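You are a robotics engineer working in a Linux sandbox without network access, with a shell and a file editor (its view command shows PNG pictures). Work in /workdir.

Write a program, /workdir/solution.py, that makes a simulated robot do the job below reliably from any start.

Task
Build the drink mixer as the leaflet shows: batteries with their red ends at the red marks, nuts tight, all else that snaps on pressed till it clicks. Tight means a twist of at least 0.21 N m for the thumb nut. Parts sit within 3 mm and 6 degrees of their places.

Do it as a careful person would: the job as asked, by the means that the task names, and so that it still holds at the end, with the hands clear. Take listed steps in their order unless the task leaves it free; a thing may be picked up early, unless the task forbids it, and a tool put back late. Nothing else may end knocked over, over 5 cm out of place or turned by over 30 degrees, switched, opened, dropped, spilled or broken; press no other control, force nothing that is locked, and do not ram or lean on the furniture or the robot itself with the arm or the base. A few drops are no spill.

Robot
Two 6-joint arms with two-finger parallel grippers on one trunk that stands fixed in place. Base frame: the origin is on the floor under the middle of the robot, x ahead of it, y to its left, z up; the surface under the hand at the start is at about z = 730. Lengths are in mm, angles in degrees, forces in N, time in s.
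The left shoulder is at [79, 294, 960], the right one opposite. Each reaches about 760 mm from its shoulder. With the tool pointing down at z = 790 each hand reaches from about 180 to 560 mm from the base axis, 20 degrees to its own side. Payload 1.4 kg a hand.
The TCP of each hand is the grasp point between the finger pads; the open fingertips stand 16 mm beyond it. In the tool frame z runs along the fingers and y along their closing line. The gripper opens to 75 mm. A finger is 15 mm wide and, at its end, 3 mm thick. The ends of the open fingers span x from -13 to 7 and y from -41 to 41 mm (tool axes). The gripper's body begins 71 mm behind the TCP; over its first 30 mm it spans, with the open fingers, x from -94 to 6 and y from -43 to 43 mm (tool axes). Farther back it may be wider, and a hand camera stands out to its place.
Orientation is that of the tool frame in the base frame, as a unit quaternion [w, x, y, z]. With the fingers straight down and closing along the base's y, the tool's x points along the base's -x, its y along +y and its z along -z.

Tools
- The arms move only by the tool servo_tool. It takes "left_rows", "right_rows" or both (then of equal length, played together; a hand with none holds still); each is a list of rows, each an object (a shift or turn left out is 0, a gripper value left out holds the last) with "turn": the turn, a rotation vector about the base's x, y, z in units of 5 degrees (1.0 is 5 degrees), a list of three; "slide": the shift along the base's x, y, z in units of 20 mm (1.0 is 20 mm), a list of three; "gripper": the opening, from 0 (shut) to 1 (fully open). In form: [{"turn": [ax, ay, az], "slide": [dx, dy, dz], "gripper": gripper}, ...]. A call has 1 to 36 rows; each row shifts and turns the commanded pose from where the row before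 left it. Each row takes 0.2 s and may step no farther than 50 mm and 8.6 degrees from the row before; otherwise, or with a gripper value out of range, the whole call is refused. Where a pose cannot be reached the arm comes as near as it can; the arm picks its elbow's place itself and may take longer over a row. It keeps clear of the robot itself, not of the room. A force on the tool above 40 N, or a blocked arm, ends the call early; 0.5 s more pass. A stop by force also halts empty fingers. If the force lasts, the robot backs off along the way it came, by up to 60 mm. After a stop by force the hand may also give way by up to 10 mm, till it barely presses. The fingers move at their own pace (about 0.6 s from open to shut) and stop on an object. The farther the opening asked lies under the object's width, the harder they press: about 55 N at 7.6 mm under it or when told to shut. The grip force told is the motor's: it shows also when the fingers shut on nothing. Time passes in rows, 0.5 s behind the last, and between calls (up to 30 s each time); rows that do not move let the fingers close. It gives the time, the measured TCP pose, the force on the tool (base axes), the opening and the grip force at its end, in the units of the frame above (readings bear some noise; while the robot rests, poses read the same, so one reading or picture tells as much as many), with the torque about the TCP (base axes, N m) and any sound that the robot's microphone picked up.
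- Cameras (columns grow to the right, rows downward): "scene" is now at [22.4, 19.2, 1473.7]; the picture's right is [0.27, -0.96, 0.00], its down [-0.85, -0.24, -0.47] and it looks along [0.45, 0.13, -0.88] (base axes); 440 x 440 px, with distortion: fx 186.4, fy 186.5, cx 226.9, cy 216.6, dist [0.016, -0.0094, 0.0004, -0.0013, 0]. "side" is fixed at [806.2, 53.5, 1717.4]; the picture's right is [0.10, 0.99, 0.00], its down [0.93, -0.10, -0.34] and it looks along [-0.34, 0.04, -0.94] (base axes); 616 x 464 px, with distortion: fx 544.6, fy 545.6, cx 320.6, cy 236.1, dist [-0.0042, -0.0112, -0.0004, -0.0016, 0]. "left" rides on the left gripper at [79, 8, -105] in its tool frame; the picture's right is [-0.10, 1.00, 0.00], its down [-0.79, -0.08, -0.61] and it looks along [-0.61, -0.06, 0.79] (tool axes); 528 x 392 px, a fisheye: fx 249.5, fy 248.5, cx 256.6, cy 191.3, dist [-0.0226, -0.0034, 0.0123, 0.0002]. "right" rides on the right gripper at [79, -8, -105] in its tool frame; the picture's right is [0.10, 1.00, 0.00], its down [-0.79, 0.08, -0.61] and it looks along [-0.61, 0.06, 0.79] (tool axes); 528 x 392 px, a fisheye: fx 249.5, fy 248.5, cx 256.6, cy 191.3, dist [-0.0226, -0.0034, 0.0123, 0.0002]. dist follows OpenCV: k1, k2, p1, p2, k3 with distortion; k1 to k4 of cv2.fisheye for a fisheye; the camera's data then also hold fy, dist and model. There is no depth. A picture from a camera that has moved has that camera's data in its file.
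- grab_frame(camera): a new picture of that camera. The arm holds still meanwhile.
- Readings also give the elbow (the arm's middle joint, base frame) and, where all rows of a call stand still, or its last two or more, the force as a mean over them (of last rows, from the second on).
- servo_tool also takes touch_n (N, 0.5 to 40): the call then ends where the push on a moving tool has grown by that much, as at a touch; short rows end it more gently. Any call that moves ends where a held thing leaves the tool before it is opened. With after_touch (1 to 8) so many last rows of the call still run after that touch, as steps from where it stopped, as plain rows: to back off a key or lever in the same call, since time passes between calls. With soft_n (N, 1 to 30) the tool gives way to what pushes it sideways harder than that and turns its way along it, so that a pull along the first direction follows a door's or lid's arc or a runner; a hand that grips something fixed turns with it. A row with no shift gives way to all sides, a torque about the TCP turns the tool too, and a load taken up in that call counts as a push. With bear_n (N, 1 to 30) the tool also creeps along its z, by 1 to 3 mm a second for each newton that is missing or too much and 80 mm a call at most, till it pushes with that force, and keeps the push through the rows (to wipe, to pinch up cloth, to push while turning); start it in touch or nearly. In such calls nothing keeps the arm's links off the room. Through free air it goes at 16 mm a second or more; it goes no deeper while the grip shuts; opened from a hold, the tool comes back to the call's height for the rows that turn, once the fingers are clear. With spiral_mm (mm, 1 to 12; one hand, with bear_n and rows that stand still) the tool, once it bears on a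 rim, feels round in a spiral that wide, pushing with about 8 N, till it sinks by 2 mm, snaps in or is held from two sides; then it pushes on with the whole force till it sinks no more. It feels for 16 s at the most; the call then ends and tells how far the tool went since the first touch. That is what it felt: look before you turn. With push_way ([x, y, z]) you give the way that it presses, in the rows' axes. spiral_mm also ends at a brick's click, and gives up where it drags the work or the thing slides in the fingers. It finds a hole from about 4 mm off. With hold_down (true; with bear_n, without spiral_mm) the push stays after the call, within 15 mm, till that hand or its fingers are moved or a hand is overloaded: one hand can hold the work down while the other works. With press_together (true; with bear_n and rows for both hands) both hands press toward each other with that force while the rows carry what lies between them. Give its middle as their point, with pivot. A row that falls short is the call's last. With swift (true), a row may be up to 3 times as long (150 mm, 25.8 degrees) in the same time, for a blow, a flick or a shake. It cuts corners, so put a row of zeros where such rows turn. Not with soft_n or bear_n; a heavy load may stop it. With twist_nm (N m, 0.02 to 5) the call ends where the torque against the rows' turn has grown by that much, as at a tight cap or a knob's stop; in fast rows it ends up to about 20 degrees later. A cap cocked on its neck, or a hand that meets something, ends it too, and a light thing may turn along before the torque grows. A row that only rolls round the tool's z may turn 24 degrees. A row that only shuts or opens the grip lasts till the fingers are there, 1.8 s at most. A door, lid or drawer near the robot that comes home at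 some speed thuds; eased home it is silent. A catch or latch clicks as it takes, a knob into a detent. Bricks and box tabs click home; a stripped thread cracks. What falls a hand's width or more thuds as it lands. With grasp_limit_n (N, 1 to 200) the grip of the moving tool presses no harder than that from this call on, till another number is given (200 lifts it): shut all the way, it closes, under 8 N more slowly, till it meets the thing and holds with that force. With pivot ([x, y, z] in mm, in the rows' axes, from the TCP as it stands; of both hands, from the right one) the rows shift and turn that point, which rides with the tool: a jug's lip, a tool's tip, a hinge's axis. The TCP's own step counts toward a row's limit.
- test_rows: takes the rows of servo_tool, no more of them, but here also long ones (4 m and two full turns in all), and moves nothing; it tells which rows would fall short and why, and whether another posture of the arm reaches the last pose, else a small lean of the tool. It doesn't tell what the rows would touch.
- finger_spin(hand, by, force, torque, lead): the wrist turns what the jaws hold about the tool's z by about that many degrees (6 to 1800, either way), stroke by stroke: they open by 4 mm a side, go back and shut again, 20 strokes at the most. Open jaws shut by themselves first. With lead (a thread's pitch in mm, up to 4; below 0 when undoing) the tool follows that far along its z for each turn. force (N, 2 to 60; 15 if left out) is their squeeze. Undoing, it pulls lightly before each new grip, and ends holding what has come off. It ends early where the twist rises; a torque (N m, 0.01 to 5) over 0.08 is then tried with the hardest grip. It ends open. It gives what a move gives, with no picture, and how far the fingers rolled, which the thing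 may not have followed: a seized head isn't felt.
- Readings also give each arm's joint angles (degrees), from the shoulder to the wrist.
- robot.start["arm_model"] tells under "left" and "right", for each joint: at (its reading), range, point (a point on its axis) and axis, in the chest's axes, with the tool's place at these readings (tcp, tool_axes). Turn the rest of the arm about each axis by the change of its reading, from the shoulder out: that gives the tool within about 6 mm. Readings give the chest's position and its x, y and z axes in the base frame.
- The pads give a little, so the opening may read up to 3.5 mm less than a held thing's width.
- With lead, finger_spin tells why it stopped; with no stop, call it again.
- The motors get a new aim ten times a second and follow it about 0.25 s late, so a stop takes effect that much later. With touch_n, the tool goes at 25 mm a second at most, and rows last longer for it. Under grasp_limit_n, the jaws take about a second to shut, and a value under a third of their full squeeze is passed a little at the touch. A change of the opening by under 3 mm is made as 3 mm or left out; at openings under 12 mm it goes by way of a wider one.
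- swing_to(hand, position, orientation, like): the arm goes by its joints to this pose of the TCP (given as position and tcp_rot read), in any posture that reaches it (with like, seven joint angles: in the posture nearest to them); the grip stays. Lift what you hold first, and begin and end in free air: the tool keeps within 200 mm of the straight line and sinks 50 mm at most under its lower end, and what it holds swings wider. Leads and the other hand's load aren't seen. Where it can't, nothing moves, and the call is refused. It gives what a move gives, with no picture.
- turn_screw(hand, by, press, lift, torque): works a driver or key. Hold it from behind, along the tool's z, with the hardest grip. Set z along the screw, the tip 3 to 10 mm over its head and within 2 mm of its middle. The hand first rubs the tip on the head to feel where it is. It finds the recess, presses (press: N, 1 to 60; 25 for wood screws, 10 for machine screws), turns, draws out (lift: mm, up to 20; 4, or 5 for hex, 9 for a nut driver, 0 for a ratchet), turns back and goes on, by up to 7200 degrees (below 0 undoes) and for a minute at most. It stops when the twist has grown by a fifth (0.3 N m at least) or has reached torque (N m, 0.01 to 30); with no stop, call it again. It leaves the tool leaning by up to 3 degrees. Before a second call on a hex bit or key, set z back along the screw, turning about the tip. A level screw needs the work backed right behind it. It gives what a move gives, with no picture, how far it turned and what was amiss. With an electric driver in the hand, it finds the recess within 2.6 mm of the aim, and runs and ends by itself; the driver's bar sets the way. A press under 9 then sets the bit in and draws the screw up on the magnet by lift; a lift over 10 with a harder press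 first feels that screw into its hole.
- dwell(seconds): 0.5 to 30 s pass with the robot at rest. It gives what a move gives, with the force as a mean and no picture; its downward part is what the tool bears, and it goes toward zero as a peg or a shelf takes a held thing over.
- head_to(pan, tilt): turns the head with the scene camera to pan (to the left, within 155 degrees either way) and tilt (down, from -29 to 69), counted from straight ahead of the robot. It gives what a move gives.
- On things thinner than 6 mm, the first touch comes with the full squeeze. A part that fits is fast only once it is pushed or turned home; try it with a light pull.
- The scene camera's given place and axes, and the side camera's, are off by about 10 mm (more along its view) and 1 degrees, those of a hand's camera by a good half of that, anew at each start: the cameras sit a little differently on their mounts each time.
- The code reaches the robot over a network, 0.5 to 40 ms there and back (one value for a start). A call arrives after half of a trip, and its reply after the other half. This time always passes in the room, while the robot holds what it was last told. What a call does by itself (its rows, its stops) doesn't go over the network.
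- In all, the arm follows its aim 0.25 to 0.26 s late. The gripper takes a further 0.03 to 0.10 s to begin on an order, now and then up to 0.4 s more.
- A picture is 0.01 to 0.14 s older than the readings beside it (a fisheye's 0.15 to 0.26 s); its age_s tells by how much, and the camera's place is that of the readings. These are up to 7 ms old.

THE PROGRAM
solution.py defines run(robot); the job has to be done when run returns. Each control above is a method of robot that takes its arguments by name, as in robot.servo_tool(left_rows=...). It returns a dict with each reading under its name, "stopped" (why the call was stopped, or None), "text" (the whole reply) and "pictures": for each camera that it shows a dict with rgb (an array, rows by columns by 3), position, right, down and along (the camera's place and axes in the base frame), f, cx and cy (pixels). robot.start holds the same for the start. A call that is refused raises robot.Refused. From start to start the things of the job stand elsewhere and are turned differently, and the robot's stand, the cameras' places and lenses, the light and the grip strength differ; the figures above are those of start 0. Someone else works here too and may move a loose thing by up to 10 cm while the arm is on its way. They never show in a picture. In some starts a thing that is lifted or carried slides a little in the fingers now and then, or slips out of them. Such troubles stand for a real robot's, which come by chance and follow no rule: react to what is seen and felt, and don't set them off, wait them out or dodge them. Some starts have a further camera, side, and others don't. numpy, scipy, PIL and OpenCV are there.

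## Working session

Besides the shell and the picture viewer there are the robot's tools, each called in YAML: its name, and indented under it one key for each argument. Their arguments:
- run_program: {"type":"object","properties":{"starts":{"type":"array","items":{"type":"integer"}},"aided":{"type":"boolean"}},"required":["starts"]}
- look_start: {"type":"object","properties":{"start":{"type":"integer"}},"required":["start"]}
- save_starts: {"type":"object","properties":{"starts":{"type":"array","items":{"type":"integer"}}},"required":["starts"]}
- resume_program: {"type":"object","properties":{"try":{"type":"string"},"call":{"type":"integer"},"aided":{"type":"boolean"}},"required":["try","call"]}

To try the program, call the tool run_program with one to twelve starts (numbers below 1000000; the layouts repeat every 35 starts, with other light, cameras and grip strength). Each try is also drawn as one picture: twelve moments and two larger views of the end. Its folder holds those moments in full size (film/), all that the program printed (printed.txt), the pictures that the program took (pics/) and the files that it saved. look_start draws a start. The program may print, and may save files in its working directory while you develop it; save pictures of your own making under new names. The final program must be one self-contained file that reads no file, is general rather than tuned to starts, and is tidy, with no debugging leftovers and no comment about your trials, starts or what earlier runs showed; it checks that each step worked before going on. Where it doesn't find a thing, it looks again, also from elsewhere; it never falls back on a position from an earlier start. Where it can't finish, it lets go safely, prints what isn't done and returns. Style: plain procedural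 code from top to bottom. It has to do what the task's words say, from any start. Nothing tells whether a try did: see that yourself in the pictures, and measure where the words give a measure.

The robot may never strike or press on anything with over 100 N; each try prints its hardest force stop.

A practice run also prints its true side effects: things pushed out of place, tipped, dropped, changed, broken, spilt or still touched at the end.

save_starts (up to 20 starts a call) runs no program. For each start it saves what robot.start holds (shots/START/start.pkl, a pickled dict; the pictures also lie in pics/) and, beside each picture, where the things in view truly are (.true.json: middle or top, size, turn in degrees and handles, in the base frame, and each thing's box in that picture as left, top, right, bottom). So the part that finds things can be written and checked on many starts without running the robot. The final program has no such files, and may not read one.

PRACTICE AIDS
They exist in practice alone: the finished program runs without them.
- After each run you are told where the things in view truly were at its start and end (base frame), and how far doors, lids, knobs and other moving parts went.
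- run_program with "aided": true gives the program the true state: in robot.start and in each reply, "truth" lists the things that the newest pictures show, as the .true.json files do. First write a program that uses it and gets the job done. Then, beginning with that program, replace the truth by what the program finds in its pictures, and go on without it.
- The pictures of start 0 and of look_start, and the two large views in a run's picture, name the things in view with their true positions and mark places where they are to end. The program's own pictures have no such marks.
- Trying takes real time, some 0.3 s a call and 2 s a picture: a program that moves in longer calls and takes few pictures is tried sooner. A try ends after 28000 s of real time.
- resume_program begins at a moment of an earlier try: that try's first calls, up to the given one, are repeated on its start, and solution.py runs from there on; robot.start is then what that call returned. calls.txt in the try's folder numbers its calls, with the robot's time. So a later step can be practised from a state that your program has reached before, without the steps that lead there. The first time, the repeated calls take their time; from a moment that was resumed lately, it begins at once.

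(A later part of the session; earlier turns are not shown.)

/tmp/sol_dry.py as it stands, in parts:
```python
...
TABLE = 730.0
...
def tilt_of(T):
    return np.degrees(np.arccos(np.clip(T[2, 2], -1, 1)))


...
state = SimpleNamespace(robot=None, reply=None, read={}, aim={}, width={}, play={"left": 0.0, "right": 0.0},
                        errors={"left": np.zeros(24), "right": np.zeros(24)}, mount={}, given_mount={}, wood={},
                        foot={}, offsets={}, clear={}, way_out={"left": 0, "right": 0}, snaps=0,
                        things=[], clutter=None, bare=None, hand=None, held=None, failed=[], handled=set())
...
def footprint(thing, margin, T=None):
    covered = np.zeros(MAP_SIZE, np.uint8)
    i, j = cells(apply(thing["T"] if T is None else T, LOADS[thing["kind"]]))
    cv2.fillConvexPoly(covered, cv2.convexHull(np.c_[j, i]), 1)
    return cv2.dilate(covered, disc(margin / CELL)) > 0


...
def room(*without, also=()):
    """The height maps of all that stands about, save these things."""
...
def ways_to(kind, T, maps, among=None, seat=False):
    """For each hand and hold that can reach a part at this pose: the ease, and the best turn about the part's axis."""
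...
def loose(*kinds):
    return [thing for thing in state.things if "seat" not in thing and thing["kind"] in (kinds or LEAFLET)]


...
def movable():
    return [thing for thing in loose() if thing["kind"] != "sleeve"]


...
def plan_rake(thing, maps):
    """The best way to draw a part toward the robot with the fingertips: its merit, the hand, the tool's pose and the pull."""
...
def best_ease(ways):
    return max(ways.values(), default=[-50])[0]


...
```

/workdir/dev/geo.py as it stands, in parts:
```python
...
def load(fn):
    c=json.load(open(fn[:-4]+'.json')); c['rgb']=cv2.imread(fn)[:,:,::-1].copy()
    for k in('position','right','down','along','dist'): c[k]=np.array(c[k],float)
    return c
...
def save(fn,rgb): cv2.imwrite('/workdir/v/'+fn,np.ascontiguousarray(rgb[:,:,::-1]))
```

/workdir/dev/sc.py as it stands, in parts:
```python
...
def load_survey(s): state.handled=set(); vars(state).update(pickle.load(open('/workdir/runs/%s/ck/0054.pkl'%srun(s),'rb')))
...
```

```bash
cd /workdir && cat src/75_handling.py src/70_looking.py
```

```text
# ---------------------------------------------------------------- handling the parts

PECKS = [(0, 0), (-2.3, 0), (2.3, 0), (-1.2, 2), (-1.2, -2), (1.2, 2), (1.2, -2), (0, 0), (-4.5, 0), (4.5, 0),
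         (-3.5, 2), (-3.5, -2), (3.5, 2), (3.5, -2)]
LENGTHWISE_PECKS = [(0, 0), (-1.7, 0), (1.7, 0), (-3.4, 0), (3.4, 0), (0, 0), (-5, 0), (5, 0)]
WHISK_NECK = 9.5
NUT_SEAT, NUT_PITCH, NUT_TORQUE = 159, 1.25, 0.42


def grasp(hand, thing, n, turn):
    """Brings the fingers round a thing, looking on the way, and shuts them."""
    kind, grip = thing["kind"], HOLDS[thing["kind"]][n]
    thing["T"] = thing["T"] @ yawed(turn)
    lift = lift_at(kind, thing["T"])
    state.handled.add(kind)
    work_with(hand, grip["width"] + ROOM_TO_OPEN)
    travel(hand, raised(thing["T"] @ grip["G"], lift))
    views = [look(hand)]
    refit(thing, views)
    settle(hand, raised(thing["T"] @ grip["G"], lift - 3), 2.5)
    for up, within in ((20, 1.5), (0, 0.8)):
        follow(hand, [raised(thing["T"] @ grip["G"], up + 2)], 12)
        settle(hand, raised(thing["T"] @ grip["G"], up), within)
        views.append(look(hand))
        refit(thing, views)
    settle(hand, thing["T"] @ grip["G"], 1.2)
    jaws(hand, 0)
    off = inv(tool(hand)) @ thing["T"] @ grip["G"]
    thing.update(grip=grip, G=grip["G"] @ inv(pose(off[:3, 3] * [1, 0, 1], rot(rotvec(off) * [0, 1, 0]))))
    state.held = thing
    trace("  shut", kind, off[:3, 3], rotvec(off), "w", state.width[hand])  #D
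    if not is_holding(hand):
        release(hand, ROOM_TO_OPEN)
        raise Trouble(f"the fingers missed the {kind}")


def pick(hand, thing, n, turn):
    grasp(hand, thing, n, turn)
    if thing["kind"] == "sleeve" and abs(thing["T"][2, 3] - TABLE - 8) < 4 and tilt_of(thing["T"]) < 10:
        state.things.append({"kind": "peg", "T": pose([*thing["T"][:2, 3], TABLE])})
    check_hold(hand, lifted=False)
    back_out(hand)
    check_hold(hand)


def release(hand, spare):
    relax(hand)
    thing, state.held = state.held, None
    thing["T"] = tool(hand) @ inv(thing["G"])
    jaws(hand, max(thing["grip"]["width"], state.width[hand]) + spare)


def set_down(hand, T):
    """Sets the held part down on the table at this pose."""
    thing = state.held
    travel(hand, raised(T @ thing["G"], lift_at(thing["kind"], T)))
    check_hold(hand)
    follow(hand, [raised(T @ thing["G"], 9)], 10)
    settle(hand, raised(T @ thing["G"], 6), 1.2)
    lower(hand, raised(T @ thing["G"], -4), most=5)
    release(hand, ROOM_TO_OPEN)
    thing["T"] = shifted(T, (thing["T"][:3, 3] - T[:3, 3]) * [1, 1, 0])
    back_out(hand)
    refit(thing, [look(hand)])


def rake(hand, thing, T, pull):
    """Sets the shut fingertips on a part, or into it, at this pose, and draws it along."""
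    offset = T[:3, 3] - thing["T"][:3, 3]
    state.handled.add(thing["kind"])
    work_with(hand, 0)
    travel(hand, raised(T, 30))
    refit(thing, [look(hand)])
    T = pose([*(thing["T"][:3, 3] + offset)[:2], T[2, 3]], T[:3, :3])
    settle(hand, raised(T, 12), 1.5)
    if lower(hand, T, most=18) > 13:
        raise Trouble("the fingertips land too high")
    press(hand, 4, apply(tool(hand), [0, 0, 16]))
    start = tool(hand)
    for _ in range(3):
        left = (pull - gap(start, tool(hand))[0]) * [1, 1, 0]
        if left @ unit(pull) < 8 or not servo(hand, rows_along(pose(), [pose(left * min(1, 45 / norm(left)))], 6) + [{}]):
            break
    thing["T"] = drawn(thing, gap(start, tool(hand))[0] * [1, 1, 0])
    trace("  raked", *gap(start, tool(hand)), state.reply[hand + "_wrist_force"])  #D
    back_out(hand)
    refit(thing, [look(hand)], 16)


def drawn(thing, pull):
    """Where a part ends when the fingertips on it move so far: one that lies on its side rolls half as far."""
    across = np.cross(UP, thing["T"][:3, 2])
    return shifted(thing["T"], pull - across * (across @ pull) / 2)


def drag_base(hand, n):
    """Takes the base by its battery box and slides it to its goal."""
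    base = the_base()
    grasp(hand, base, n, 0)
    goal = base["goal"] @ base["G"]
    goal[2, 3] = tool(hand)[2, 3]
    steer(hand, [goal], 8)
    for _ in range(3):
        shift, turn = gap(tool(hand), goal)
        servo(hand, rows_along(pose(), [pose(shift.clip(-15, 15) * [1, 1, 0], rot(turn.clip(-5, 5) * [0, 0, 1]))], 8) + [{}])
    release(hand, ROOM_TO_OPEN)
    box = apply(tool(hand), base["grip"]["pinch"])
    flat = yawed(yaw_of(base["T"]), [0, 0, TABLE])
    put_base(shifted(flat, (box - apply(flat @ inv(base["T"]), box)) * [1, 1, 0]))
    back_out(hand)
    refit_base(look(hand), 20)


def over(seat, up, aside=(0, 0, 0)):
    """The tool's pose that has the held part so far above its seat."""
    return shifted(the_base()["T"] @ seat @ state.held["G"], UP * up + aside)


def touch(hand, seat, entry, offset):
    """Lets the part down on its guide, off the middle along and across the fingers. Gives the height above the seat that it comes to."""
    closing = tool(hand)[:3, 1] * [1, 1, 0]
    aside = offset[0] * np.cross(closing, UP) + offset[1] * closing
    relax(hand)
    steer(hand, [over(seat, entry + 7, (tool(hand)[:3, 3] - over(seat, 0)[:3, 3]) * [1, 1, 0])])
    settle(hand, over(seat, entry + 5, aside), 1.0)
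    height = entry - 7 + lower(hand, over(seat, entry - 7, aside))
    trace("  touch", offset, "%.1f" % (height - entry), part_at(hand, seat))  #D
    if not is_holding(hand):
        raise Trouble(f"the {state.held['kind']} was knocked out of the fingers")
    return height


def enter(hand, seat, entry):
    """Tries spot after spot till the part sinks past its guide's rim; a shallow guide's rim is felt first."""
    rim = entry if entry > 6 else touch(hand, seat, entry, (6, 0))
    pecks = LENGTHWISE_PECKS if state.held["kind"] == "battery" else PECKS
    return any(touch(hand, seat, entry, offset) < rim - (4.5 if entry > 6 else 2.2) for offset in pecks)


def sink(hand, seat, height):
    """Lowers the part along its guide. Gives how far above this height it stays."""
    return lower(hand, over(seat, height, (tool(hand)[:3, 3] - over(seat, 0)[:3, 3]) * [1, 1, 0]))


def press_home(hand, at, snaps):
    """Presses down through this point, harder and harder, till a snap is heard."""
    point = apply(inv(tool(hand)), at)
    for newtons in (9, 13, 17, 21, 25, 29):
        if state.snaps > snaps or not press(hand, newtons, apply(tool(hand), point)):
            break
        trace("  press", newtons, tool(hand)[:3, 3], state.reply[hand + "_wrist_force"])  #D
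    relax(hand)
    return state.snaps > snaps


def fingertips_at(point, R):
    """The tool's pose, with these axes, at which the shut fingers' lowest part is at this point."""
    tips = np.vstack([TIP, TIP * [1, -1, 1]]) @ R.T
    return pose(point - tips[tips[:, 2] < tips[:, 2].min() + 1].mean(0), R)


def push_home(hand, thing):
    """Presses a part that lies in its seat with the shut fingertips. Tells whether it snapped."""
    top = np.r_[apply(thing["T"], MIDDLES[thing["kind"]])[:2], apply(thing["T"], SKINS[thing["kind"]])[:, 2].max()]
    T, snaps = fingertips_at(top, tool(hand)[:3, :3]), state.snaps
    jaws(hand, 0)
    settle(hand, raised(T, 7), 1.0)
    lower(hand, raised(T, -4))
    press_home(hand, top, snaps)
    follow(hand, [raised(T, 25)], 8)
    return state.snaps > snaps


def insert(hand, seat):
    """Takes the held part from above its seat all the way in. Tells whether it got there; it may still have to snap."""
    kind, snaps = state.held["kind"], state.snaps
    how = LEAFLET[kind]
    travel(hand, over(seat, how.entry + HOVER))
    refit_base(check_hold(hand))
    follow(hand, [over(seat, how.entry + 10)], 10)
    settle(hand, over(seat, how.entry + 8), 1.2)
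    refit_base(check_hold(hand))
    if not enter(hand, seat, how.entry):
        return False
    if kind == "whisk" and (sink(hand, seat, WHISK_NECK + 5) > 3 or not enter(hand, seat, WHISK_NECK)):
        return False
    height = sink(hand, seat, -5) - 5
    trace("  down %.1f" % height, part_at(hand, seat))  #D
    middle = apply(tool(hand) @ inv(state.held["G"]), MIDDLES[kind])
    if how.snaps:
        return height < 11 and (press_home(hand, middle, snaps) or height < 6)
    if height > 3.5:
        press(hand, 9, middle)
        trace("  pushed", part_at(hand, seat))  #D
        relax(hand)
        height = sink(hand, seat, -5) - 5
    if kind == "beaker" and height < 4.5:
        relax(hand)
        settle(hand, over(seat, height + 2), 0.6)
        trace("  centred", part_at(hand, seat))  #D
    return height < 4.5 + how.entry / 45


def centre(hand, thing, seat):
    """Shifts a part that has play in its seat till it is seen to stand in the middle."""
    kind, grip, aside = thing["kind"], thing["grip"], np.zeros(3)
    for tried in range(4):
        sits_at(thing, seat, look(hand))
        home = the_base()["T"] @ seat
        off = (apply(thing["T"], MIDDLES[kind]) - apply(home, MIDDLES[kind])) * [1, 1, 0]
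        trace("  centre", off)  #D
        if not 1.3 + 0.3 * tried < norm(off) < 7:
            break
        aside -= 0.7 * off * (tried > 0)
        follow(hand, [shifted(home @ grip["G"], off + 4 * UP)], 8)
        settle(hand, shifted(home @ grip["G"], off), 0.7)
        jaws(hand, 0)
        thing["G"], state.held = grip["G"], thing
        settle(hand, shifted(tool(hand), aside - off + 2 * UP), 0.5)
        release(hand, LEAFLET[kind].spare)
        follow(hand, [raised(tool(hand), 30)], 8)


def mount(hand, thing, seat, turn):
    """Seats the held part, lets go and looks whether it sits."""
    snaps = state.snaps
    if not any(insert(hand, seat @ yawed(turn)) for _ in range(2)):
        raise Trouble(f"the {thing['kind']} does not go in")
    release(hand, LEAFLET[thing["kind"]].spare)
    follow(hand, [raised(tool(hand), 30)], 8)
    if thing["kind"] == "beaker":
        centre(hand, thing, seat @ yawed(turn))
    finish(hand, thing, seat, state.snaps > snaps)


def finish(hand, thing, seat, snapped):
    """Looks whether a part sits; one that has yet to snap is pressed home first."""
    thing["checked"] = True
    sits = sits_at(thing, seat, look(hand))
    if LEAFLET[thing["kind"]].snaps and not snapped:
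        snapped = push_home(hand, thing)
        sits = sits_at(thing, seat, look(hand)) and (snapped or state.snaps > sum(LEAFLET[part["kind"]].snaps for part in mounted()))
    if sits:
        thing.update(seat=seat, T=the_base()["T"] @ seat)


def widest_stroke(nut):
    """The hand, the hold and the first and last angle of the best clockwise stroke on a nut: long, upright and with a bent elbow."""
    maps, strokes = room(nut), []
    for hand, grip in itertools.product(SIDE, HOLDS["nut"]):
        poses = [nut["T"] @ yawed(turn) @ grip["G"] for turn in ANY_TURN]
        free = [min(joint_slack(hand, joints(hand, raised(T, up))) for up in (-8, 0)) > 7 and ease(hand, T, 37, maps, 20, True) >= 0 for T in poses]
        bends = [min(joints(hand, T)[2] - state.offsets[hand][2], 52) for T in poses]
        for first, steps in itertools.product(range(len(poses)), range(2, 13)):
            passed = range(first - steps, first + 1)
            if all(free[k] for k in passed):
                score = 15 * steps - 2 * grip["tilt"] + 5 * min(bends[k] for k in passed) + 20 * (hand == state.hand)
                strokes.append((score, hand, grip, 15 * first, 15 * (first - steps)))
    if not strokes:
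        raise Trouble("no room to turn the nut")
    return max(strokes, key=lambda stroke: stroke[0])[1:]


def twist(hand, T, degrees, **options):
    """Commands a further clockwise turn about this pose's axis."""
    steps = np.linspace(0, degrees, math.ceil(degrees / 5) + 1)[1:]
    path = [as_read(hand, T @ yawed(-step) @ inv(T) @ tool(hand)) for step in steps]
    return servo(hand, rows_along(state.read[hand], path, 20), **options)


def pull_tight(hand, T, room_left):
    """Turns on by small steps, as far as there is room, till the nut bears the torque."""
    torques = [0]
    for _ in range(int(min(room_left, 45) / 3)):
        if not twist(hand, T, 3) or not servo(hand, [{}, {}]):
            break
        torques.append(state.reply[hand + "_torque"][2])
        if min(torques[-2:]) > NUT_TORQUE - 0.05 and np.mean(torques[-2:]) > NUT_TORQUE:
            trace("  tight", np.array(torques) * 100)  #D
            return True
    trace("  not tight", np.array(torques) * 100)  #D
    return False


def tighten(nut):
    """Screws a nut down stroke by stroke till it is tight."""
    hand, grip, first, last = widest_stroke(nut)
    trace("TIGHTEN", hand, grip["tilt"], first, last)  #D
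    work_with(hand, 37)
    travel(hand, raised(nut["T"] @ yawed(first) @ grip["G"], 20))
    for stroke in range(int(4000 / (first - last))):
        if stroke % 4 == 0:
            refit_base(look(hand))
        T = nut["T"]
        settle(hand, T @ yawed(first) @ grip["G"], 1.0)
        jaws(hand, 0)
        if abs(state.width[hand] - grip["width"]) > 3:
            jaws(hand, 37)
            del nut["seat"]
            raise Trouble("the nut is off its post")
        start = tool(hand)
        free = servo(hand, [row([0, 0, -3])]) and twist(hand, T, first - last, twist_nm=0.2)
        turned = (yaw_of(start @ inv(tool(hand))) + 30) % 360 - 30
        trace("  stroke", stroke, "%.0f" % turned, (inv(T) @ tool(hand) @ inv(grip["G"]))[:3, 3], nut["seat"][2, 3], state.reply[hand + "_torque"])  #D
        nut["tight"] = not free and pull_tight(hand, T, first - last - turned + 5)
        relax(hand)
        jaws(hand, 37)
        nut["seat"] = raised(nut["seat"], max(-NUT_PITCH * turned / 360, NUT_SEAT - nut["seat"][2, 3]))
        put_base(the_base()["T"])
        if nut["tight"]:
            return
        now = first - (yaw_of(start @ inv(tool(hand))) + 30) % 360 + 30
        follow(hand, [nut["T"] @ yawed(turn) @ grip["G"] for turn in [*np.arange(now, first, 7), first]], 25)
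    raise Trouble("the nut does not get tight")
# ---------------------------------------------------------------- keeping track of the parts

FIRM = ("sleeve", "bridge", "motor")


def the_base():
    return state.things[0]


def mounted(*kinds):
    return [thing for thing in state.things if "seat" in thing and (thing["kind"] in kinds or not kinds)]


def loose(*kinds):
    return [thing for thing in state.things if "seat" not in thing and thing["kind"] in (kinds or LEAFLET)]


def free_seats(kind):
    return [seat for seat in LEAFLET[kind].seats if not any(norm(part["seat"][:2, 3] - seat[:2, 3]) < 9 for part in mounted(kind))]


def put_base(T):
    the_base()["T"] = T
    for part in mounted():
        part["T"] = T @ part["seat"]


def take_stock(views):
    """Finds the base and all parts that are not yet on it, and maps the rest of the room."""
    fitted, known = mounted(), []
    add_depth(views, [])
    for kind, count in COUNTS.items():
        wanted = count - len(mounted(kind))
        seats = [known[0]["T"] @ seat for seat in free_seats(kind)] if kind in state.handled and known else []
        found = search(kind, views, known, wanted, [thing["T"] for thing in loose(kind)], seats) if wanted else []
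        trace("found", kind, *["%.2f@%d,%d,%d" % (t["score"], *t["T"][:3, 3]) for t in found[:wanted + 1]])  #D
        found = [thing for thing in found[:wanted] if thing["score"] > 0.28]
        if kind == "base":
            if not found:
                raise Trouble("the base is not to be seen")
            for part in fitted:
                part["T"] = found[0]["T"] @ part["seat"]
            found += fitted + loose("peg")
        known += found
        add_depth(views, found)
    state.things = known
    state.clutter, state.bare = map_clutter(views)


def look_around():
    """New pictures of the whole table, from above all that has been built."""
    views, maps = [], room()
    for hand in SIDE:
        work_with(hand, 75)
        for x, y, z, heading, tilt, roll in SURVEY:
            try:
                travel(hand, mirrored(hand, x, y, z + 35, heading, tilt + 6, roll), maps)
            except Trouble:
                continue
            views.append(dict(picture(hand), clear=state.clear[hand]))
    return views


def look(hand):
    """A close picture; what the hand holds hides part of it."""
    view = picture(hand)
    if state.held:
        state.held["T"] = view["tool"] @ inv(state.held["G"])
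        view["hands"].append((SHAPES[state.held["kind"]], state.held["T"]))
    return view


def moved(piece, by):
    if "planes" in piece:
        return hull(piece["corners"] + by)
    return dict(piece, low=piece["low"] + by[2], high=piece["high"] + by[2], at=piece["at"] + by * [1, 1, 0])


def likeliest(fits, bonus=0.08):
    """The best of some fits; the first, made from where the thing should be, has a head start."""
    return max(fits, key=lambda result: result[1] + bonus * (result is fits[0]))


def refit_base(view, radius=10):
    """Fits the base, with the parts that sit on it without play, to a close picture."""
    T, firm = the_base()["T"], mounted(*FIRM)
    shape = SHAPES["base"] + [moved(piece, part["seat"][:3, 3]) for part in firm for piece in SHAPES[part["kind"]]]
    others = shapes_near(all_but(the_base(), state.held, *firm), T[:3, 3])
    slid = slide_onto(shape, yawed(yaw_of(T), [*T[:2, 3], TABLE]), [view], radius, others)
    T, match = likeliest([fit(shape, start, [view], [3, 3, 1.5, 0.6, 0.6, 2], others, spans=coarse + SPANS)
                          for start, coarse in ((T, ()), (slid, ()), (slid, (8, 6)))], 0.03)
    trace("  base", *gap(the_base()["T"], T), "m %.2f" % match)  #D
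    if match < 0.27:
        raise Trouble("the base is not where it was")
    put_base(T)


def refit(thing, views, radius=7):
    """Fits a loose part to close pictures, unless something hides most of it; the last picture has to show that it is still there."""
    kind, T = thing["kind"], thing["T"]
    if kind == "base":
        return refit_base(views[-1])
    others, view = shapes_near(all_but(thing), T[:3, 3]), views[-1]
    if len(shown_edges(SHAPES[kind], T, view, others)[0]) < 0.55 * len(shown_edges(SHAPES[kind], T, view, [])[0]):
        return
    if len(views) == 1:
        T = slide_onto(SHAPES[kind], T, views, radius, others)
    middle = pose(apply(T, MIDDLES[kind]))
    T = fit(SHAPES[kind], T, views, leeway(kind), others, middle)[0]
    match, colour = fit(SHAPES[kind], T, [view], leeway(kind), others, middle, SPANS[-2:])[1], paint_match(kind, T, [view], others)
    trace("  fit", kind, *gap(thing["T"], T), "m %.2f c %.2f v %d" % (match, colour, len(views)))  #D
    doubts = sum(failed == kind for failed, _ in state.failed[:-1])
    if (match < 0.14 and colour < 0.4) or (len(views) == 1 and match + min(colour, 0.3) < 0.42 - 0.06 * doubts):
        raise Trouble(f"the {kind} is not where it was")
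    thing["T"] = T


def is_holding(hand):
    width = state.held["grip"]["width"]
    return max(width - 3.5, 0.6) < state.width[hand] < width + 3.5


def check_hold(hand, lifted=True):
    """Takes a picture and corrects where the part sits in the fingers: they push it level as they shut, and later it may slide down."""
    thing = state.held
    if not is_holding(hand):
        raise Trouble(f"the {thing['kind']} is not in the fingers")
    view = look(hand)
    closing = view["tool"][:3, 1]
    frame = yawed(np.degrees(np.arctan2(-closing[0], closing[1])), apply(view["tool"], thing["grip"]["pinch"]))
    spread = [0.3, 0.7, 1.5, 0.7, 0.5 if thing["kind"] == "beaker" else 3, 0.7] if lifted else [1, 1, 0.3, 0.7, 1, 1]
    others = shapes_near(all_but(thing), frame[:3, 3])
    fits = [fit(SHAPES[thing["kind"]], raised(thing["T"], -drop), [dict(view, hands=view["hands"][:2])], spread, others, frame)
            for drop in ((0, 4, 8, 12) if lifted else (0,))]
    T, match = likeliest(fits)
    trace("  in hand", *gap(inv(frame) @ thing["T"], inv(frame) @ T), "m", *["%.2f" % f[1] for f in fits])  #D
    if match > 0.15:
        thing["T"], thing["G"] = T, inv(T) @ view["tool"]
    return view


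def sits_at(thing, seat, view):
    """Whether a picture shows the part in its seat; its pose is set to what is seen."""
    refit_base(view)
    kind, T = thing["kind"], the_base()["T"] @ seat
    others = shapes_near(all_but(thing), T[:3, 3])
    frame = pose(apply(T, MIDDLES[kind]))
    fits = [fit(SHAPES[kind], start, [view], [2, 2, 0.7, 1, 1, 2], others, frame) for start in (T, slide_onto(SHAPES[kind], T, [view], 8, others))]
    thing["T"], match = likeliest(fits, 0.15)
    shift, turn = gap(inv(the_base()["T"]) @ T, inv(the_base()["T"]) @ thing["T"])
    trace("  SITS", kind, shift, turn, "m", *["%.2f" % f[1] for f in fits], "c %.2f" % paint_match(kind, thing["T"], [view], others))  #D
    return match > 0.15 and norm(shift) < 3.5
```

```bash
cd /workdir && cat src/60_paths.py src/65_holds.py
```

```text
# ---------------------------------------------------------------- keeping clear
# The room is a map of heights. Each margin has its own copy, widened and raised by that much.

CELL, MAP_CORNER, MAP_SIZE = 2.0, np.array([-40.0, -800.0]), (520, 800)
MARGINS = (0, 2, 4, 7, 10, 15, 22)
TIP = surface(finger(1, 0)[:1], 4)
FINGER = surface(finger(1, 0)[1:], 7)
FINGER = FINGER[FINGER[:, 2] < -6]
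HAND_BODY = np.vstack([surface(PALM[:1] + CAMERA, 8), surface(PALM[1:], 12)])
MOTOR = surface(WRIST_MOTOR, 9)
SIGHT = np.linspace([79, 0, -105], [12, 0, -8], 40)
BALL = surface([drum(-20, 20, 36)], 22)
LOADS = {kind: surface(shape, 7) for kind, shape in SHAPES.items()}


def cells(points):
    index = ((points[..., :2] - MAP_CORNER) / CELL).astype(int)
    return index[..., 0].clip(0, MAP_SIZE[0] - 1), index[..., 1].clip(0, MAP_SIZE[1] - 1)


def disc(radius):
    steps = np.arange(-int(radius), int(radius) + 1)
    return (np.hypot(steps[:, None], steps) <= radius + 0.01).astype(np.uint8)


def robot_heights():
    """The robot's own beam and shoulders; the arms keep off them by their readings, so these errors are added."""
    x, y = MAP_CORNER[:, None, None] + CELL * np.indices(MAP_SIZE)
    reads = [(hand, pose([260, side, 780], pointing(0, 0))) for hand in SIDE for side in (0, 250 * SIDE[hand])]
    off = np.max([apply(true_flange(hand, T, state.errors[hand], 0), [0, 0, -80]) - apply(T, [0, 0, -80]) for hand, T in reads], 0)
    beam = (860 + off[2]) * ((x < 164 + off[0]) & (np.abs(y) < 430))
    return np.maximum(beam, 1030 * (np.hypot(x - 60, np.abs(y) - 300) < 55)).astype(np.float32)


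def map_clutter(views):
    """The heights of all that is not a known thing, and where the table top is bare.
    Space is free where pictures look through it at the table or at a known thing, or where only known things hide it."""
    x, y = (corner + 2 * CELL * (np.arange(size // 2) + 0.5) for corner, size in zip(MAP_CORNER, MAP_SIZE))
    sights = []
    for view in views:
        wood = cv2.erode(is_wood(view).astype(np.uint8), np.ones((2, 2)))
        sight = np.where(np.isfinite(view["depth"]), view["depth"] + 4, np.where(wood, 1e4, -1))
        sights.append(sight.astype(np.float32) * view["field"] * view["clear"])
    heights = np.full((len(x), len(y)), TABLE + 280, np.float32)
    for z in TABLE + np.array([160, 130, 100, 80, 60, 45, 32, 22, 14, 7, 0]):
        sight, away = np.swapaxes([laid_out(view, sight, x, y, z) for view, sight in zip(views, sights)], 0, 1)
        heights[((sight > away).sum(0) >= 2) | ((sight > 0).sum(0) >= 3 + 1.5 * (sight < 0).sum(0))] = z
    heights = cv2.resize(ndimage.median_filter(heights, 3), MAP_SIZE[::-1], interpolation=cv2.INTER_NEAREST)
    for thing in state.things:
        heights[footprint(thing, 2)] = TABLE
    bare = cv2.morphologyEx((heights == TABLE).astype(np.uint8), cv2.MORPH_OPEN, disc(4))
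    edge = ndimage.median_filter(bare.argmax(0), 151).clip(None, 170)
    heights[np.arange(MAP_SIZE[0])[:, None] < edge + 3] = TABLE
    heights[(heights < TABLE + 25) & (cv2.dilate(robot_heights(), disc(12)) > 0)] = TABLE
    return np.maximum(heights, robot_heights()), (bare > 0) & (np.arange(MAP_SIZE[0])[:, None] > edge)


def footprint(thing, margin, T=None):
    covered = np.zeros(MAP_SIZE, np.uint8)
    i, j = cells(apply(thing["T"] if T is None else T, LOADS[thing["kind"]]))
    cv2.fillConvexPoly(covered, cv2.convexHull(np.c_[j, i]), 1)
    return cv2.dilate(covered, disc(margin / CELL)) > 0


def all_but(*without):
    return [thing for thing in state.things if not any(thing is other for other in without)]


def grounded(kind, T):
    """This pose, raised if the part would reach into the table."""
    return raised(T, max(0, TABLE + 0.3 - apply(T, LOADS[kind])[:, 2].min()) if kind != "base" else 0)


def room(*without, also=()):
    """The height maps of all that stands about, save these things."""
    heights = state.clutter.copy()
    for thing in [*all_but(*without), *also]:
        points = apply(thing["T"], SKINS[thing["kind"]])
        np.maximum.at(heights, cells(points), points[:, 2].astype(np.float32))
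    return np.array([cv2.dilate(heights, disc(margin / CELL)) + 0.7 * margin for margin in MARGINS])


def joints(hand, T):
    """The true joint angles for a true pose."""
    return inverse(hand, inv(state.foot[hand]) @ T)


def joint_slack(hand, q):
    """How many degrees the joints have left; the elbow is kept from going straight."""
    return min(joint_room(q - state.offsets[hand]), q[2] - state.offsets[hand][2] - 27)


def arm(hand, q):
    """The tool's pose and points along the middle of the arm, from the elbow to the fingers."""
    T, places, axes = forward(hand, q)
    hand_points = apply(T, [(-44, 0, -120), (-60, 0, -75), (-10, 30, -75), (-10, -30, -75), (-10, 0, -20), (80, 0, -105)])
    spine = np.vstack([np.linspace(places[2], places[3], 6), places[4], apply(T, [-44, 0, -205]), places[4] + 60 * SIDE[hand] * axes[4], hand_points])
    return state.foot[hand] @ T, apply(state.foot[hand], spine)


def margin_of(maps, points):
    i, j = cells(points)
    passed = (points[:, 2] > maps[:, i, j]).all(1)
    return MARGINS[passed.sum() - 1] if passed[0] else -1


def clearances(hand, q, width, maps):
    """How far the fingertips, and how far the rest of the arm, keep from the room."""
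    T, spine = arm(hand, q)
    tips, fingers = (apply(T, np.vstack([half + [0, width / 2, 0], half * [1, -1, 1] - [0, width / 2, 0]])) for half in (TIP, FINGER))
    outward, up = unit(spine[8] - spine[6]), unit(spine[5] - spine[6])
    motor = apply(pose(spine[6], np.c_[up, np.cross(outward, up), outward]), MOTOR)
    rest = np.vstack([fingers, apply(T, HAND_BODY), motor, (spine[3:8, None] + BALL).reshape(-1, 3)])
    return margin_of(maps, tips) if tips[:, 2].min() > TABLE else -1, min(margin_of(maps, rest), 2 * (rest[:, 2].min() - TABLE))


def clearance(hand, q, width, maps, load, other):
    """How far the arm, and the points of its load, keep from the room and from the other arm's spine."""
    T, spine = arm(hand, q)
    ends = apply(T, np.vstack([[0, 0, 16]] + ([] if load is None else [load])))
    return min(*clearances(hand, q, width, maps), margin_of(maps, ends), ends[:, 2].min() - TABLE, norm(spine[:, None] - other).min() - 95)


def spine_of(hand):
    return arm(hand, joints(hand, tool(hand)))[1]


def swing(hand, first, last):
    """Joint angles on the straight way between two postures, about 15 mm of the hand's travel apart."""
    return np.linspace(first, last, math.ceil(norm((last - first) * [9, 8, 7, 4, 3, 2]) / 15) + 2)


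def route(hand, goal, maps, width, load):
    """Postures that lead to the goal well clear of everything, or None."""
    start, other = tool(hand), spine_of(OTHER[hand])
    ends = [joints(hand, start), joints(hand, goal)]
    limits = JOINT_LOW + state.offsets[hand] + [3, 3, 10, 3, 3, 3], JOINT_HIGH + state.offsets[hand] - 3
    tight = [(T[:3, 3], clearance(hand, q, width, maps, load, other)) for T, q in zip((start, goal), ends)]
    homes = [pose([x, y * SIDE[hand], z], pointing(0, tilt)) for x, y, z, tilt in
             ((300, 300, 1010, 0), (380, 150, 1050, 25), (420, 300, 1080, 35), (380, 450, 1040, 20))]
    for T in (start, goal):
        back = -rot([0, 0, bearing(hand, T[:3, 3])])[:, 0]
        steps = [UP * up + back * inward for up, inward in ((50, 0), (110, 0), (110, 70), (190, 30), (190, 130), (20, 90), (280, 110))]
        homes += [shifted(T, step) for step in steps + [-70 * T[:3, 2]]]
    stops = ends + [joints(hand, T).clip(*limits) for T in homes]
    lengths = np.array([[len(swing(hand, a, b)) + 3.0 for b in stops] for a in stops])
    for margin in (22, 15, 10, 4):
        costs, checked = lengths.copy(), set()
        while True:
            total, before = sparse.csgraph.dijkstra(costs, indices=1, return_predecessors=True)
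            if total[0] > 1e5:
                break
            chain = [0]
            while chain[-1] != 1:
                chain.append(before[chain[-1]])
            for a, b in zip(chain, chain[1:]):
                if (a, b) not in checked and not all(
                        clearance(hand, q, width, maps, load, other) >=
                        min([margin] + [max(0, norm(arm(hand, q)[0][:3, 3] - at) - 25) / 4 + least - 3 for at, least in tight])
                        for q in swing(hand, stops[a], stops[b])):
                    costs[a, b] = costs[b, a] = 1e6
                    break
                checked.add((a, b))
            else:
                return [stops[k] for k in chain]
    return None


def back_out(hand):
    """Takes the hand straight up to where it last came in from free air."""
    relax(hand)
    rise = state.way_out[hand] - tool(hand)[2, 3]
    if rise > 6:
        follow(hand, [raised(tool(hand), rise)], 10)
    state.way_out[hand] = 0


def withdraw(hand, maps):
    """Feels a short way out of a tight spot, upward or back along the fingers, whichever leaves more room."""
    T = tool(hand)
    ways = [[shifted(T, way * length) for length in (10, 25, 40, 60)] for way in (UP, unit(UP - T[:3, 2]), -T[:3, 2])]
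    best = max(ways, key=lambda way: sum(sum(clearances(hand, joints(hand, step), state.width[hand], maps)) for step in way))
    follow(hand, best, 10, touch_n=8)


def travel(hand, goal, maps=None):
    """Takes the hand, and what it holds, through free air to the goal."""
    back_out(hand)
    held = state.held if hand == state.hand else None
    load = held and apply(inv(held["G"]), LOADS[held["kind"]])
    maps = room(held) if maps is None else maps
    for _ in range(4):
        stops = route(hand, goal, maps, state.width[hand], load)
        if stops is None:
            withdraw(hand, maps)
            continue
        rows, last = [], state.read[hand]
        for first, then in zip(stops, stops[1:]):
            path = [as_read(hand, arm(hand, q)[0]) for q in swing(hand, first, then)[::-2][::-1]]
            rows += rows_along(last, path, 40) + [{}]
            last = path[-1]
        servo(hand, rows)
        state.aim[hand] = state.read[hand]
        if state.reply["stopped"]:
            raise Trouble("stopped on the way")
        if norm(gap(tool(hand), goal)[0]) < 15:
            state.way_out[hand] = goal[2, 3]
            return
    raise Trouble("no clear way")


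def park(hand):
    if norm(gap(tool(hand), mirrored(hand, *PARK))[0]) > 30:
        travel(hand, mirrored(hand, *PARK))


def work_with(hand, width):
    """Parks the other hand and sets this one's empty fingers, where they have room, to a width."""
    park(OTHER[hand])
    back_out(hand)
    state.hand, maps, q = hand, room(), joints(hand, tool(hand))
    if min(min(clearances(hand, q, passed, maps)) for passed in np.linspace(state.width[hand], width, 6)) < 4:
        park(hand)
    jaws(hand, width)
# ---------------------------------------------------------------- ways to hold and to seat the parts

ANY_TURN = range(0, 360, 15)
TILTS = (-40, -30, -20, -10, 0, 10, 20, 28, 35, 42, 48, 52)


def hold(point, width, depth, tilt, heading=0, frame=np.eye(3), seats=True, past=9):
    """A way to hold a part: the tool's pose in the part's frame. The fingers reach so deep below the point or, from the side, so far past it."""
    R = pointing(0, tilt)
    outline = np.array([(6, 0, -60), (6, 0, 16), (-7, 0, 16), (-19, 0, 0), (-38, 0, -22)]) @ R.T
    level = outline[:, 2].min() + depth
    cuts = [a + (b - a) * (level - a[2]) / (b[2] - a[2]) for a, b in zip(outline, outline[1:]) if (a[2] - level) * (b[2] - level) < 0]
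    pinch = (cuts[0] + cuts[-1]) / 2 @ R if tilt < 60 else np.array([-1.5, 0, 16 - past])
    R = frame @ pointing(heading, tilt)
    return {"G": pose(point - R @ pinch, R), "pinch": pinch, "width": width, "tilt": abs(tilt), "seats": seats}


HOLDS = {
    "base": [hold((-86, y, 37), 58, 7, tilt, heading) for y in (-30, 0, 30) for tilt in TILTS[3:] for heading in (90, -90)],
    "battery": [hold((0, 0, -0.3), 13.7, 4, tilt, heading, LYING.T) for heading in (0, 180) for tilt in (-42, -32, -22, -10, 0, 10, 22, 32, 42, 48, 52)]
               + [hold((0, 0, 0), 49, 4, tilt, heading, LYING.T, False) for heading in (90, -90) for tilt in TILTS],
    "knob": [hold((0, 0, 8), 20.8, 5, tilt) for tilt in TILTS] + [hold((0, 0, 10), 20.8, 3.5, 55)],
    "cover": [hold((0, 0, 14), width, 5, tilt, heading) for width, heading in ((11.2, 90), (42, 0)) for tilt in TILTS],
    "dish": [hold((0, y, 9), 2, 3.5, tilt) for y in (-29.2, 29.2) for tilt in (*TILTS[3:], 54)],
    "beaker": [hold((0, 0, 84), 58, 5, tilt) for tilt in (*TILTS, 57, 63, 69, 75, 80)],
    "sleeve": [hold((0, 0, z), 17.4, 12, tilt) for z in (75, 95) for tilt in (*TILTS[3:], 57, 63, 69, 75, 81)]
              + [hold((0, 0, 85), 17.4, 12, tilt, seats=False, past=4.5) for tilt in (63, 72, 81)],
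    "bridge": [hold((x, 0, 7), 43.6, 5, tilt) for x in (-30, 0, 30) for tilt in TILTS]
              + [hold((x, 0, 9), 56.5, 3.5, tilt, 90, seats=False) for x in (-39.5, 39.5) for tilt in TILTS[4:]],
    "ring": [hold((0, 0, 4.8), 21.2, 3.3, tilt) for tilt in TILTS],
    "nut": [hold((0, 0, 8), 27.2, 5, tilt) for tilt in TILTS],
    "whisk": [hold((0, 0, 106), 28.6, 4, tilt) for tilt in (*TILTS, 57, 63, 69, 75)]
             + [hold((-7.5, 0, 100.7), 20, 4, 0, heading, LYING.T, False) for heading in (90, -90)],
    "motor": [hold((0, 0, 28), 39.2, 8, tilt) for tilt in TILTS] + [hold((0, 0, 34), 39.2, 5, tilt) for tilt in (57, 62)],
    "cap": [hold((0, 0, 20), 47.8, 8, tilt) for tilt in TILTS] + [hold((0, 0, 24), 47.8, 5, 57), hold((-3, 0, 26), 47.8, 3.5, 61)],
}
TURNS = {"base": (0,), "battery": (0,), "cover": (0, 180), "bridge": (0, 180)}
PICK_LIFT = {"sleeve": 90, "motor": 50, "cap": 50}
HOVER = 22
ROOM_TO_OPEN = 14


def fitting(places, entry, steepest=75, snaps=False, spare=8, R=np.eye(3)):
    """How a part goes on: its seats on the base, how far above them it meets its guide, the most the
    fingers may tilt, whether it snaps, and how much wider the fingers may open there."""
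    return SimpleNamespace(seats=[pose(place, R) for place in places], entry=entry, steepest=steepest, snaps=snaps, spare=spare)


LEAFLET = {
    "battery": fitting([(-86, y, 31) for y in SLOTS], 16.5, 32, True, 3.5, LYING),
    "knob": fitting([(-26, -50, 24.5)], 8.5, 35, True),
    "cover": fitting([(-86, 0, 38)], 5, 35, True, 10),
    "dish": fitting([(50, 0, 24)], 4),
    "beaker": fitting([(50, 0, 29)], 7.5),
    "sleeve": fitting([(-4, 0, 24), (104, 0, 24)], 146, 48),
    "bridge": fitting([(50, 0, 138)], 32),
    "ring": fitting([(-4, 0, 150), (104, 0, 150)], 20),
    "nut": fitting([(-4, 0, 166), (104, 0, 166)], 4),
    "whisk": fitting([(50, 0, 50)], 100),
    "motor": fitting([(50, 0, 150)], 12, 28, True),
    "cap": fitting([(50, 0, 162)], 28, 28, True),
}


def ease(hand, T, width, maps, lift, seat=False):
    """How comfortably the hand comes straight down to this pose; below 0 if it cannot. A seat has room for the fingertips."""
    if reach(hand, T[:3, 3]) > 790:
        return -1
    postures = [joints(hand, T)]
    if joint_slack(hand, postures[0]) < 2:
        return -1
    postures.append(joints(hand, raised(T, lift)))
    slack = min(joint_slack(hand, q) for q in postures)
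    if slack < 2:
        return -1
    postures += [joints(hand, raised(T, up)) for up in np.arange(20, lift - 10, 25)]
    tips, rest = 22, 22
    for q in postures:
        tips, rest = np.minimum((tips, rest), clearances(hand, q, width, maps))
        if (tips < 0 and not seat) or rest < 2:
            return -1
    tilt = tilt_of(T @ pose(R=DOWN))
    space = min(rest, 15) - 2 * max(7 - rest, 0) + 0.8 * min(tips, 7) + 0.6 * min(slack, 16)
    space -= 7 * (not seat and margin_of(maps, apply(T, SIGHT)) < 0)
    return max(12 + space - 0.1 * tilt - 0.1 * max(tilt - 30, 0) - 25 * min(abs(T[2, 1]), 0.2), 0)


def lift_at(kind, T):
    """How far straight up a part is taken from this pose to be free, also of a guide that it sits on."""
    seats = [the_base()["T"] @ seat for seat in LEAFLET[kind].seats] if kind in LEAFLET else []
    guides = [seat[2, 3] + LEAFLET[kind].entry + HOVER - T[2, 3] for seat in seats if norm(gap(seat, T)[0][:2]) < 9 and T[2, 3] > seat[2, 3] - 9]
    return max([PICK_LIFT.get(kind, 45)] + guides)


def ways_to(kind, T, maps, among=None, seat=False):
    """For each hand and hold that can reach a part at this pose: the ease, and the best turn about the part's axis."""
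    lift, spare = (LEAFLET[kind].entry + HOVER, LEAFLET[kind].spare) if seat else (lift_at(kind, T), ROOM_TO_OPEN)
    T, ways = grounded(kind, T), {}
    for hand, n in [(hand, n) for hand in SIDE for n in range(len(HOLDS[kind]))] if among is None else among:
        grip = HOLDS[kind][n]
        if not seat or (grip["seats"] and grip["tilt"] <= LEAFLET[kind].steepest):
            widths = [min(grip["width"] + spare, 75)] + [grip["width"]] * (kind == "battery" and not seat)
            level = [turn for turn in TURNS.get(kind, ANY_TURN) if abs((T @ yawed(turn) @ grip["G"])[2, 1]) < 0.3]
            best = max(((min(ease(hand, T @ yawed(turn) @ grip["G"], width, maps, lift, seat) for width in widths), turn) for turn in level), default=[-1])
            if best[0] >= 0:
                ways[hand, n] = best
    return ways
```

```bash
cd /workdir && (V=1 python3 dev/dry4.py 1 > /tmp/d1.txt 2>&1 &  V=1 python3 dev/dry4.py 21 > /tmp/d21.txt 2>&1; wait); cut -c1-170 /tmp/d1.txt; cut -c1-170 /tmp/d21.txt
```

```text
BASE [516.4 -34.9] -91 strain 79 cost 54 (array([476.4, -34.9]), -79)
MOVE battery [303.9 166.4] to [300. 175.] ('left', 15) tilt 0 ease 42
JOB battery [300. 175.] [-86.  14.] ('left', 6) tilt 22 0 0 merit 41
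MOVE battery [337.9 241.7] to [335. 245.] ('left', 26) tilt 0 ease 39
JOB battery [335. 245.] [-86. -14.] ('left', 6) tilt 22 0 0 merit 44
MOVE battery [434.1 249.4] to [440. 245.] ('left', 26) tilt 0 ease 39
JOB battery [440. 245.] [-86.  42.] ('left', 6) tilt 22 0 0 merit 41
MOVE battery [377.4 310.2] to [370. 245.] ('left', 26) tilt 0 ease 39
JOB battery [370. 245.] [-86. -42.] ('left', 6) tilt 22 0 0 merit 41
JOB knob [ 577.8 -224.3] [-26. -50.] ('right', 4) tilt 0 120 210 merit 49
JOB cover [295.7  36.2] [-86.   0.] ('left', 4) tilt 0 180 0 merit 59
JOB dish [607.7 273.6] [50.  0.] ('left', 7) tilt 48 345 45 merit 39
JOB beaker [595.7 173.8] [50.  0.] ('left', 7) tilt 28 345 15 merit 42
NOWAY beaker
JOB sleeve [ 432.  -349.6] [-4.  0.] ('right', 19) tilt 35 75 150 merit 43
JOB sleeve [ 482.5 -350.3] [104.   0.] ('right', 5) tilt 35 315 150 merit 43
JOB bridge [ 352.6 -203.2] [50.  0.] ('right', 2) tilt 20 0 0 merit 52
JOB ring [ 522.6 -218.6] [-4.  0.] ('right', 6) tilt 20 30 150 merit 42
JOB ring [ 386.7 -104.2] [104.   0.] ('right', 7) tilt 28 0 165 merit 41
JOB nut [ 231.5 -263.8] [104.   0.] ('right', 2) tilt 20 300 210 merit 53
JOB nut [ 463.7 -289.5] [-4.  0.] ('right', 6) tilt 20 90 150 merit 51
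JOB whisk [ 580.2 -282.4] [50.  0.] ('right', 7) tilt 28 0 90 merit 42
MOVE motor [ 704.8 -287.3] to [265. -35.] ('right', 9) tilt 42 ease 36
JOB motor [265. -35.] [50.  0.] ('right', 6) tilt 20 345 150 merit 56
JOB cap [ 580.2 -360.3] [50.  0.] ('right', 7) tilt 28 330 90 merit 49
1 73s B516>476,-34,-79 m:batt m:batt m:batt m:batt ('NOWAY', 'beaker') m:moto
BASE [493.3  24. ] -91 strain 41 cost 41 False
JOB battery [285.5 217. ] [-86.  14.] ('left', 6) tilt 22 0 0 merit 44
JOB battery [ 346.1 -106.6] [-86. -14.] ('left', 6) tilt 22 0 0 merit 44
JOB battery [352.5 354.7] [-86.  42.] ('left', 6) tilt 22 0 0 merit 40
JOB battery [314.3  89.8] [-86. -42.] ('left', 15) tilt 0 0 0 merit 40
JOB knob [388.2 110.3] [-26. -50.] ('left', 2) tilt 20 225 315 merit 52
JOB cover [435.1 284.7] [-86.   0.] ('left', 5) tilt 10 0 0 merit 57
JOB dish [544.  300.5] [50.  0.] ('left', 7) tilt 48 0 45 merit 42
JOB beaker [572.2 204. ] [50.  0.] ('left', 7) tilt 28 15 15 merit 45
JOB sleeve [ 425.  -300.9] [104.   0.] ('right', 18) tilt 28 315 90 merit 45
JOB sleeve [ 475.4 -301.5] [-4.  0.] ('right', 20) tilt 42 315 150 merit 41
JOB bridge [ 556.6 -203.2] [50.  0.] ('right', 7) tilt 28 180 180 merit 41
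JOB ring [ 430.4 -189.4] [104.   0.] ('right', 6) tilt 20 0 75 merit 42
JOB ring [286.7 149.8] [-4.  0.] ('left', 6) tilt 20 240 60 merit 41
JOB nut [ 404.5 -138.4] [104.   0.] ('right', 6) tilt 20 30 75 merit 51
JOB whisk [ 347.2 -328.7] [50.  0.] ('right', 9) tilt 42 75 75 merit 44
JOB motor [ 281.4 -293.9] [50.  0.] ('right', 7) tilt 28 60 75 merit 55
MOVE cap [ 633.7 -367.6] to [300. -35.] ('right', 9) tilt 42 ease 36
JOB cap [300. -35.] [50.  0.] ('right', 7) tilt 28 345 90 merit 49
21 63s B493>False ('TROUBLE', 'the nut cannot be reached') m:cap
```

```bash
cd /workdir && cat > /tmp/q21.py <<'E'
import sys; sys.argv=['x']
exec(open('/workdir/dev/dry4.py').read().split("if __name__=='__main__':\n    for s in map")[0])
load_survey(21)
import os
if os.path.exists('/tmp/stock21.pkl'): state.things,state.clutter,state.bare=pickle.load(open('/tmp/stock21.pkl','rb'))
for t in state.things: print(t['kind'],t['T'][:3,3],'%.0f'%tilt_of(t['T']),'%.2f'%t.get('score',0))
for t in loose('nut'):
    print(t['T'][:3,3],best_ease(ways_to('nut',t['T'],room(t))), best_ease(ways_to('nut',t['T'],room(*movable()))),plan_rake(t,room(t)))
im=np.clip((state.clutter-TABLE)*2,0,255).astype(np.uint8)
im=cv2.cvtColor(im,cv2.COLOR_GRAY2RGB)
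for t in state.things: im[footprint(t,0)]=(0,200,0) if t['kind']!='nut' else (255,0,0)
save('a.png',im[::-1,::-1])
E
python3 /tmp/q21.py; ls runs | tail -30 | tr '\n' ' '; grep -h "JOB nut\|MOVE nut\|RAKE nut" runs/*start196/trace.txt runs/*start161/trace.txt runs/*start126/trace.txt
```

```text
base [493.3  24.  728.7] 0 0.51
tray [439.  214.2 729.2] 1 0.41
cover [435.1 284.7 730.4] 0 0.64
bridge [ 556.6 -203.2  727.9] 0 0.73
beaker [572.2 204.  728.8] 1 0.46
sleeve [ 475.4 -301.5  736.9] 0 0.54
sleeve [ 425.  -300.9  737.6] 0 0.47
cap [ 633.7 -367.6  728.8] 0 0.52
motor [ 281.4 -293.9  730.2] 0 0.54
dish [544.  300.5 729.2] 0 0.48
whisk [ 347.2 -328.7  729.3] 0 0.50
battery [314.3  89.8 736.5] 90 0.66
battery [285.5 217.  736.9] 90 0.65
battery [ 346.1 -106.6  736.4] 90 0.61
battery [352.5 354.7 735.8] 90 0.51
nut [ 404.5 -138.4  729.6] 0 0.59
nut [ 184.3 -125.5  730.4] 0 0.40
knob [388.2 110.3 729.2] 0 0.59
ring [286.7 149.8 729.8] 0 0.73
ring [ 430.4 -189.4  729.5] 0 0.67
[ 404.5 -138.4  729.6] 38.18612908600379 38.18612908600379 (np.float64(82.7), 'right', array([[   0.4,   -0.9,    0.2,  405.7],
       [  -0.9,   -0.4,    0.1, -137.5],
       [  -0. ,   -0.3,   -1. ,  755.7],
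       [   0. ,    0. ,    0. ,    1. ]]), array([-81.5, -38.2,   0. ]))
[ 184.3 -125.5  730.4] -50 -50 None
037_start140 037_start143 037_start144 037_start146 037_start149 037_start152 037_start153 037_start156 037_start159 037_start161 037_start162 037_start167 038_start175 038_start178 038_start179 038_start181 038_start187 038_start188 038_start191 038_start194 038_start196 039_start211 039_start212 039_start214 039_start216 039_start222 039_start229 039_start232 039_start237 039_start238 881 JOB nut [ 404.6 -139.6] [104.   0.] ('right', 2) tilt 20 270 225 merit 52
1196 JOB nut [ 184.2 -127.4] [-4.  0.] ('right', 1) tilt 30 0 240 merit 40
72 MOVE nut [ 185.9 -126.8] to [265. -70.] ('right', 1) tilt 30 ease 12
```

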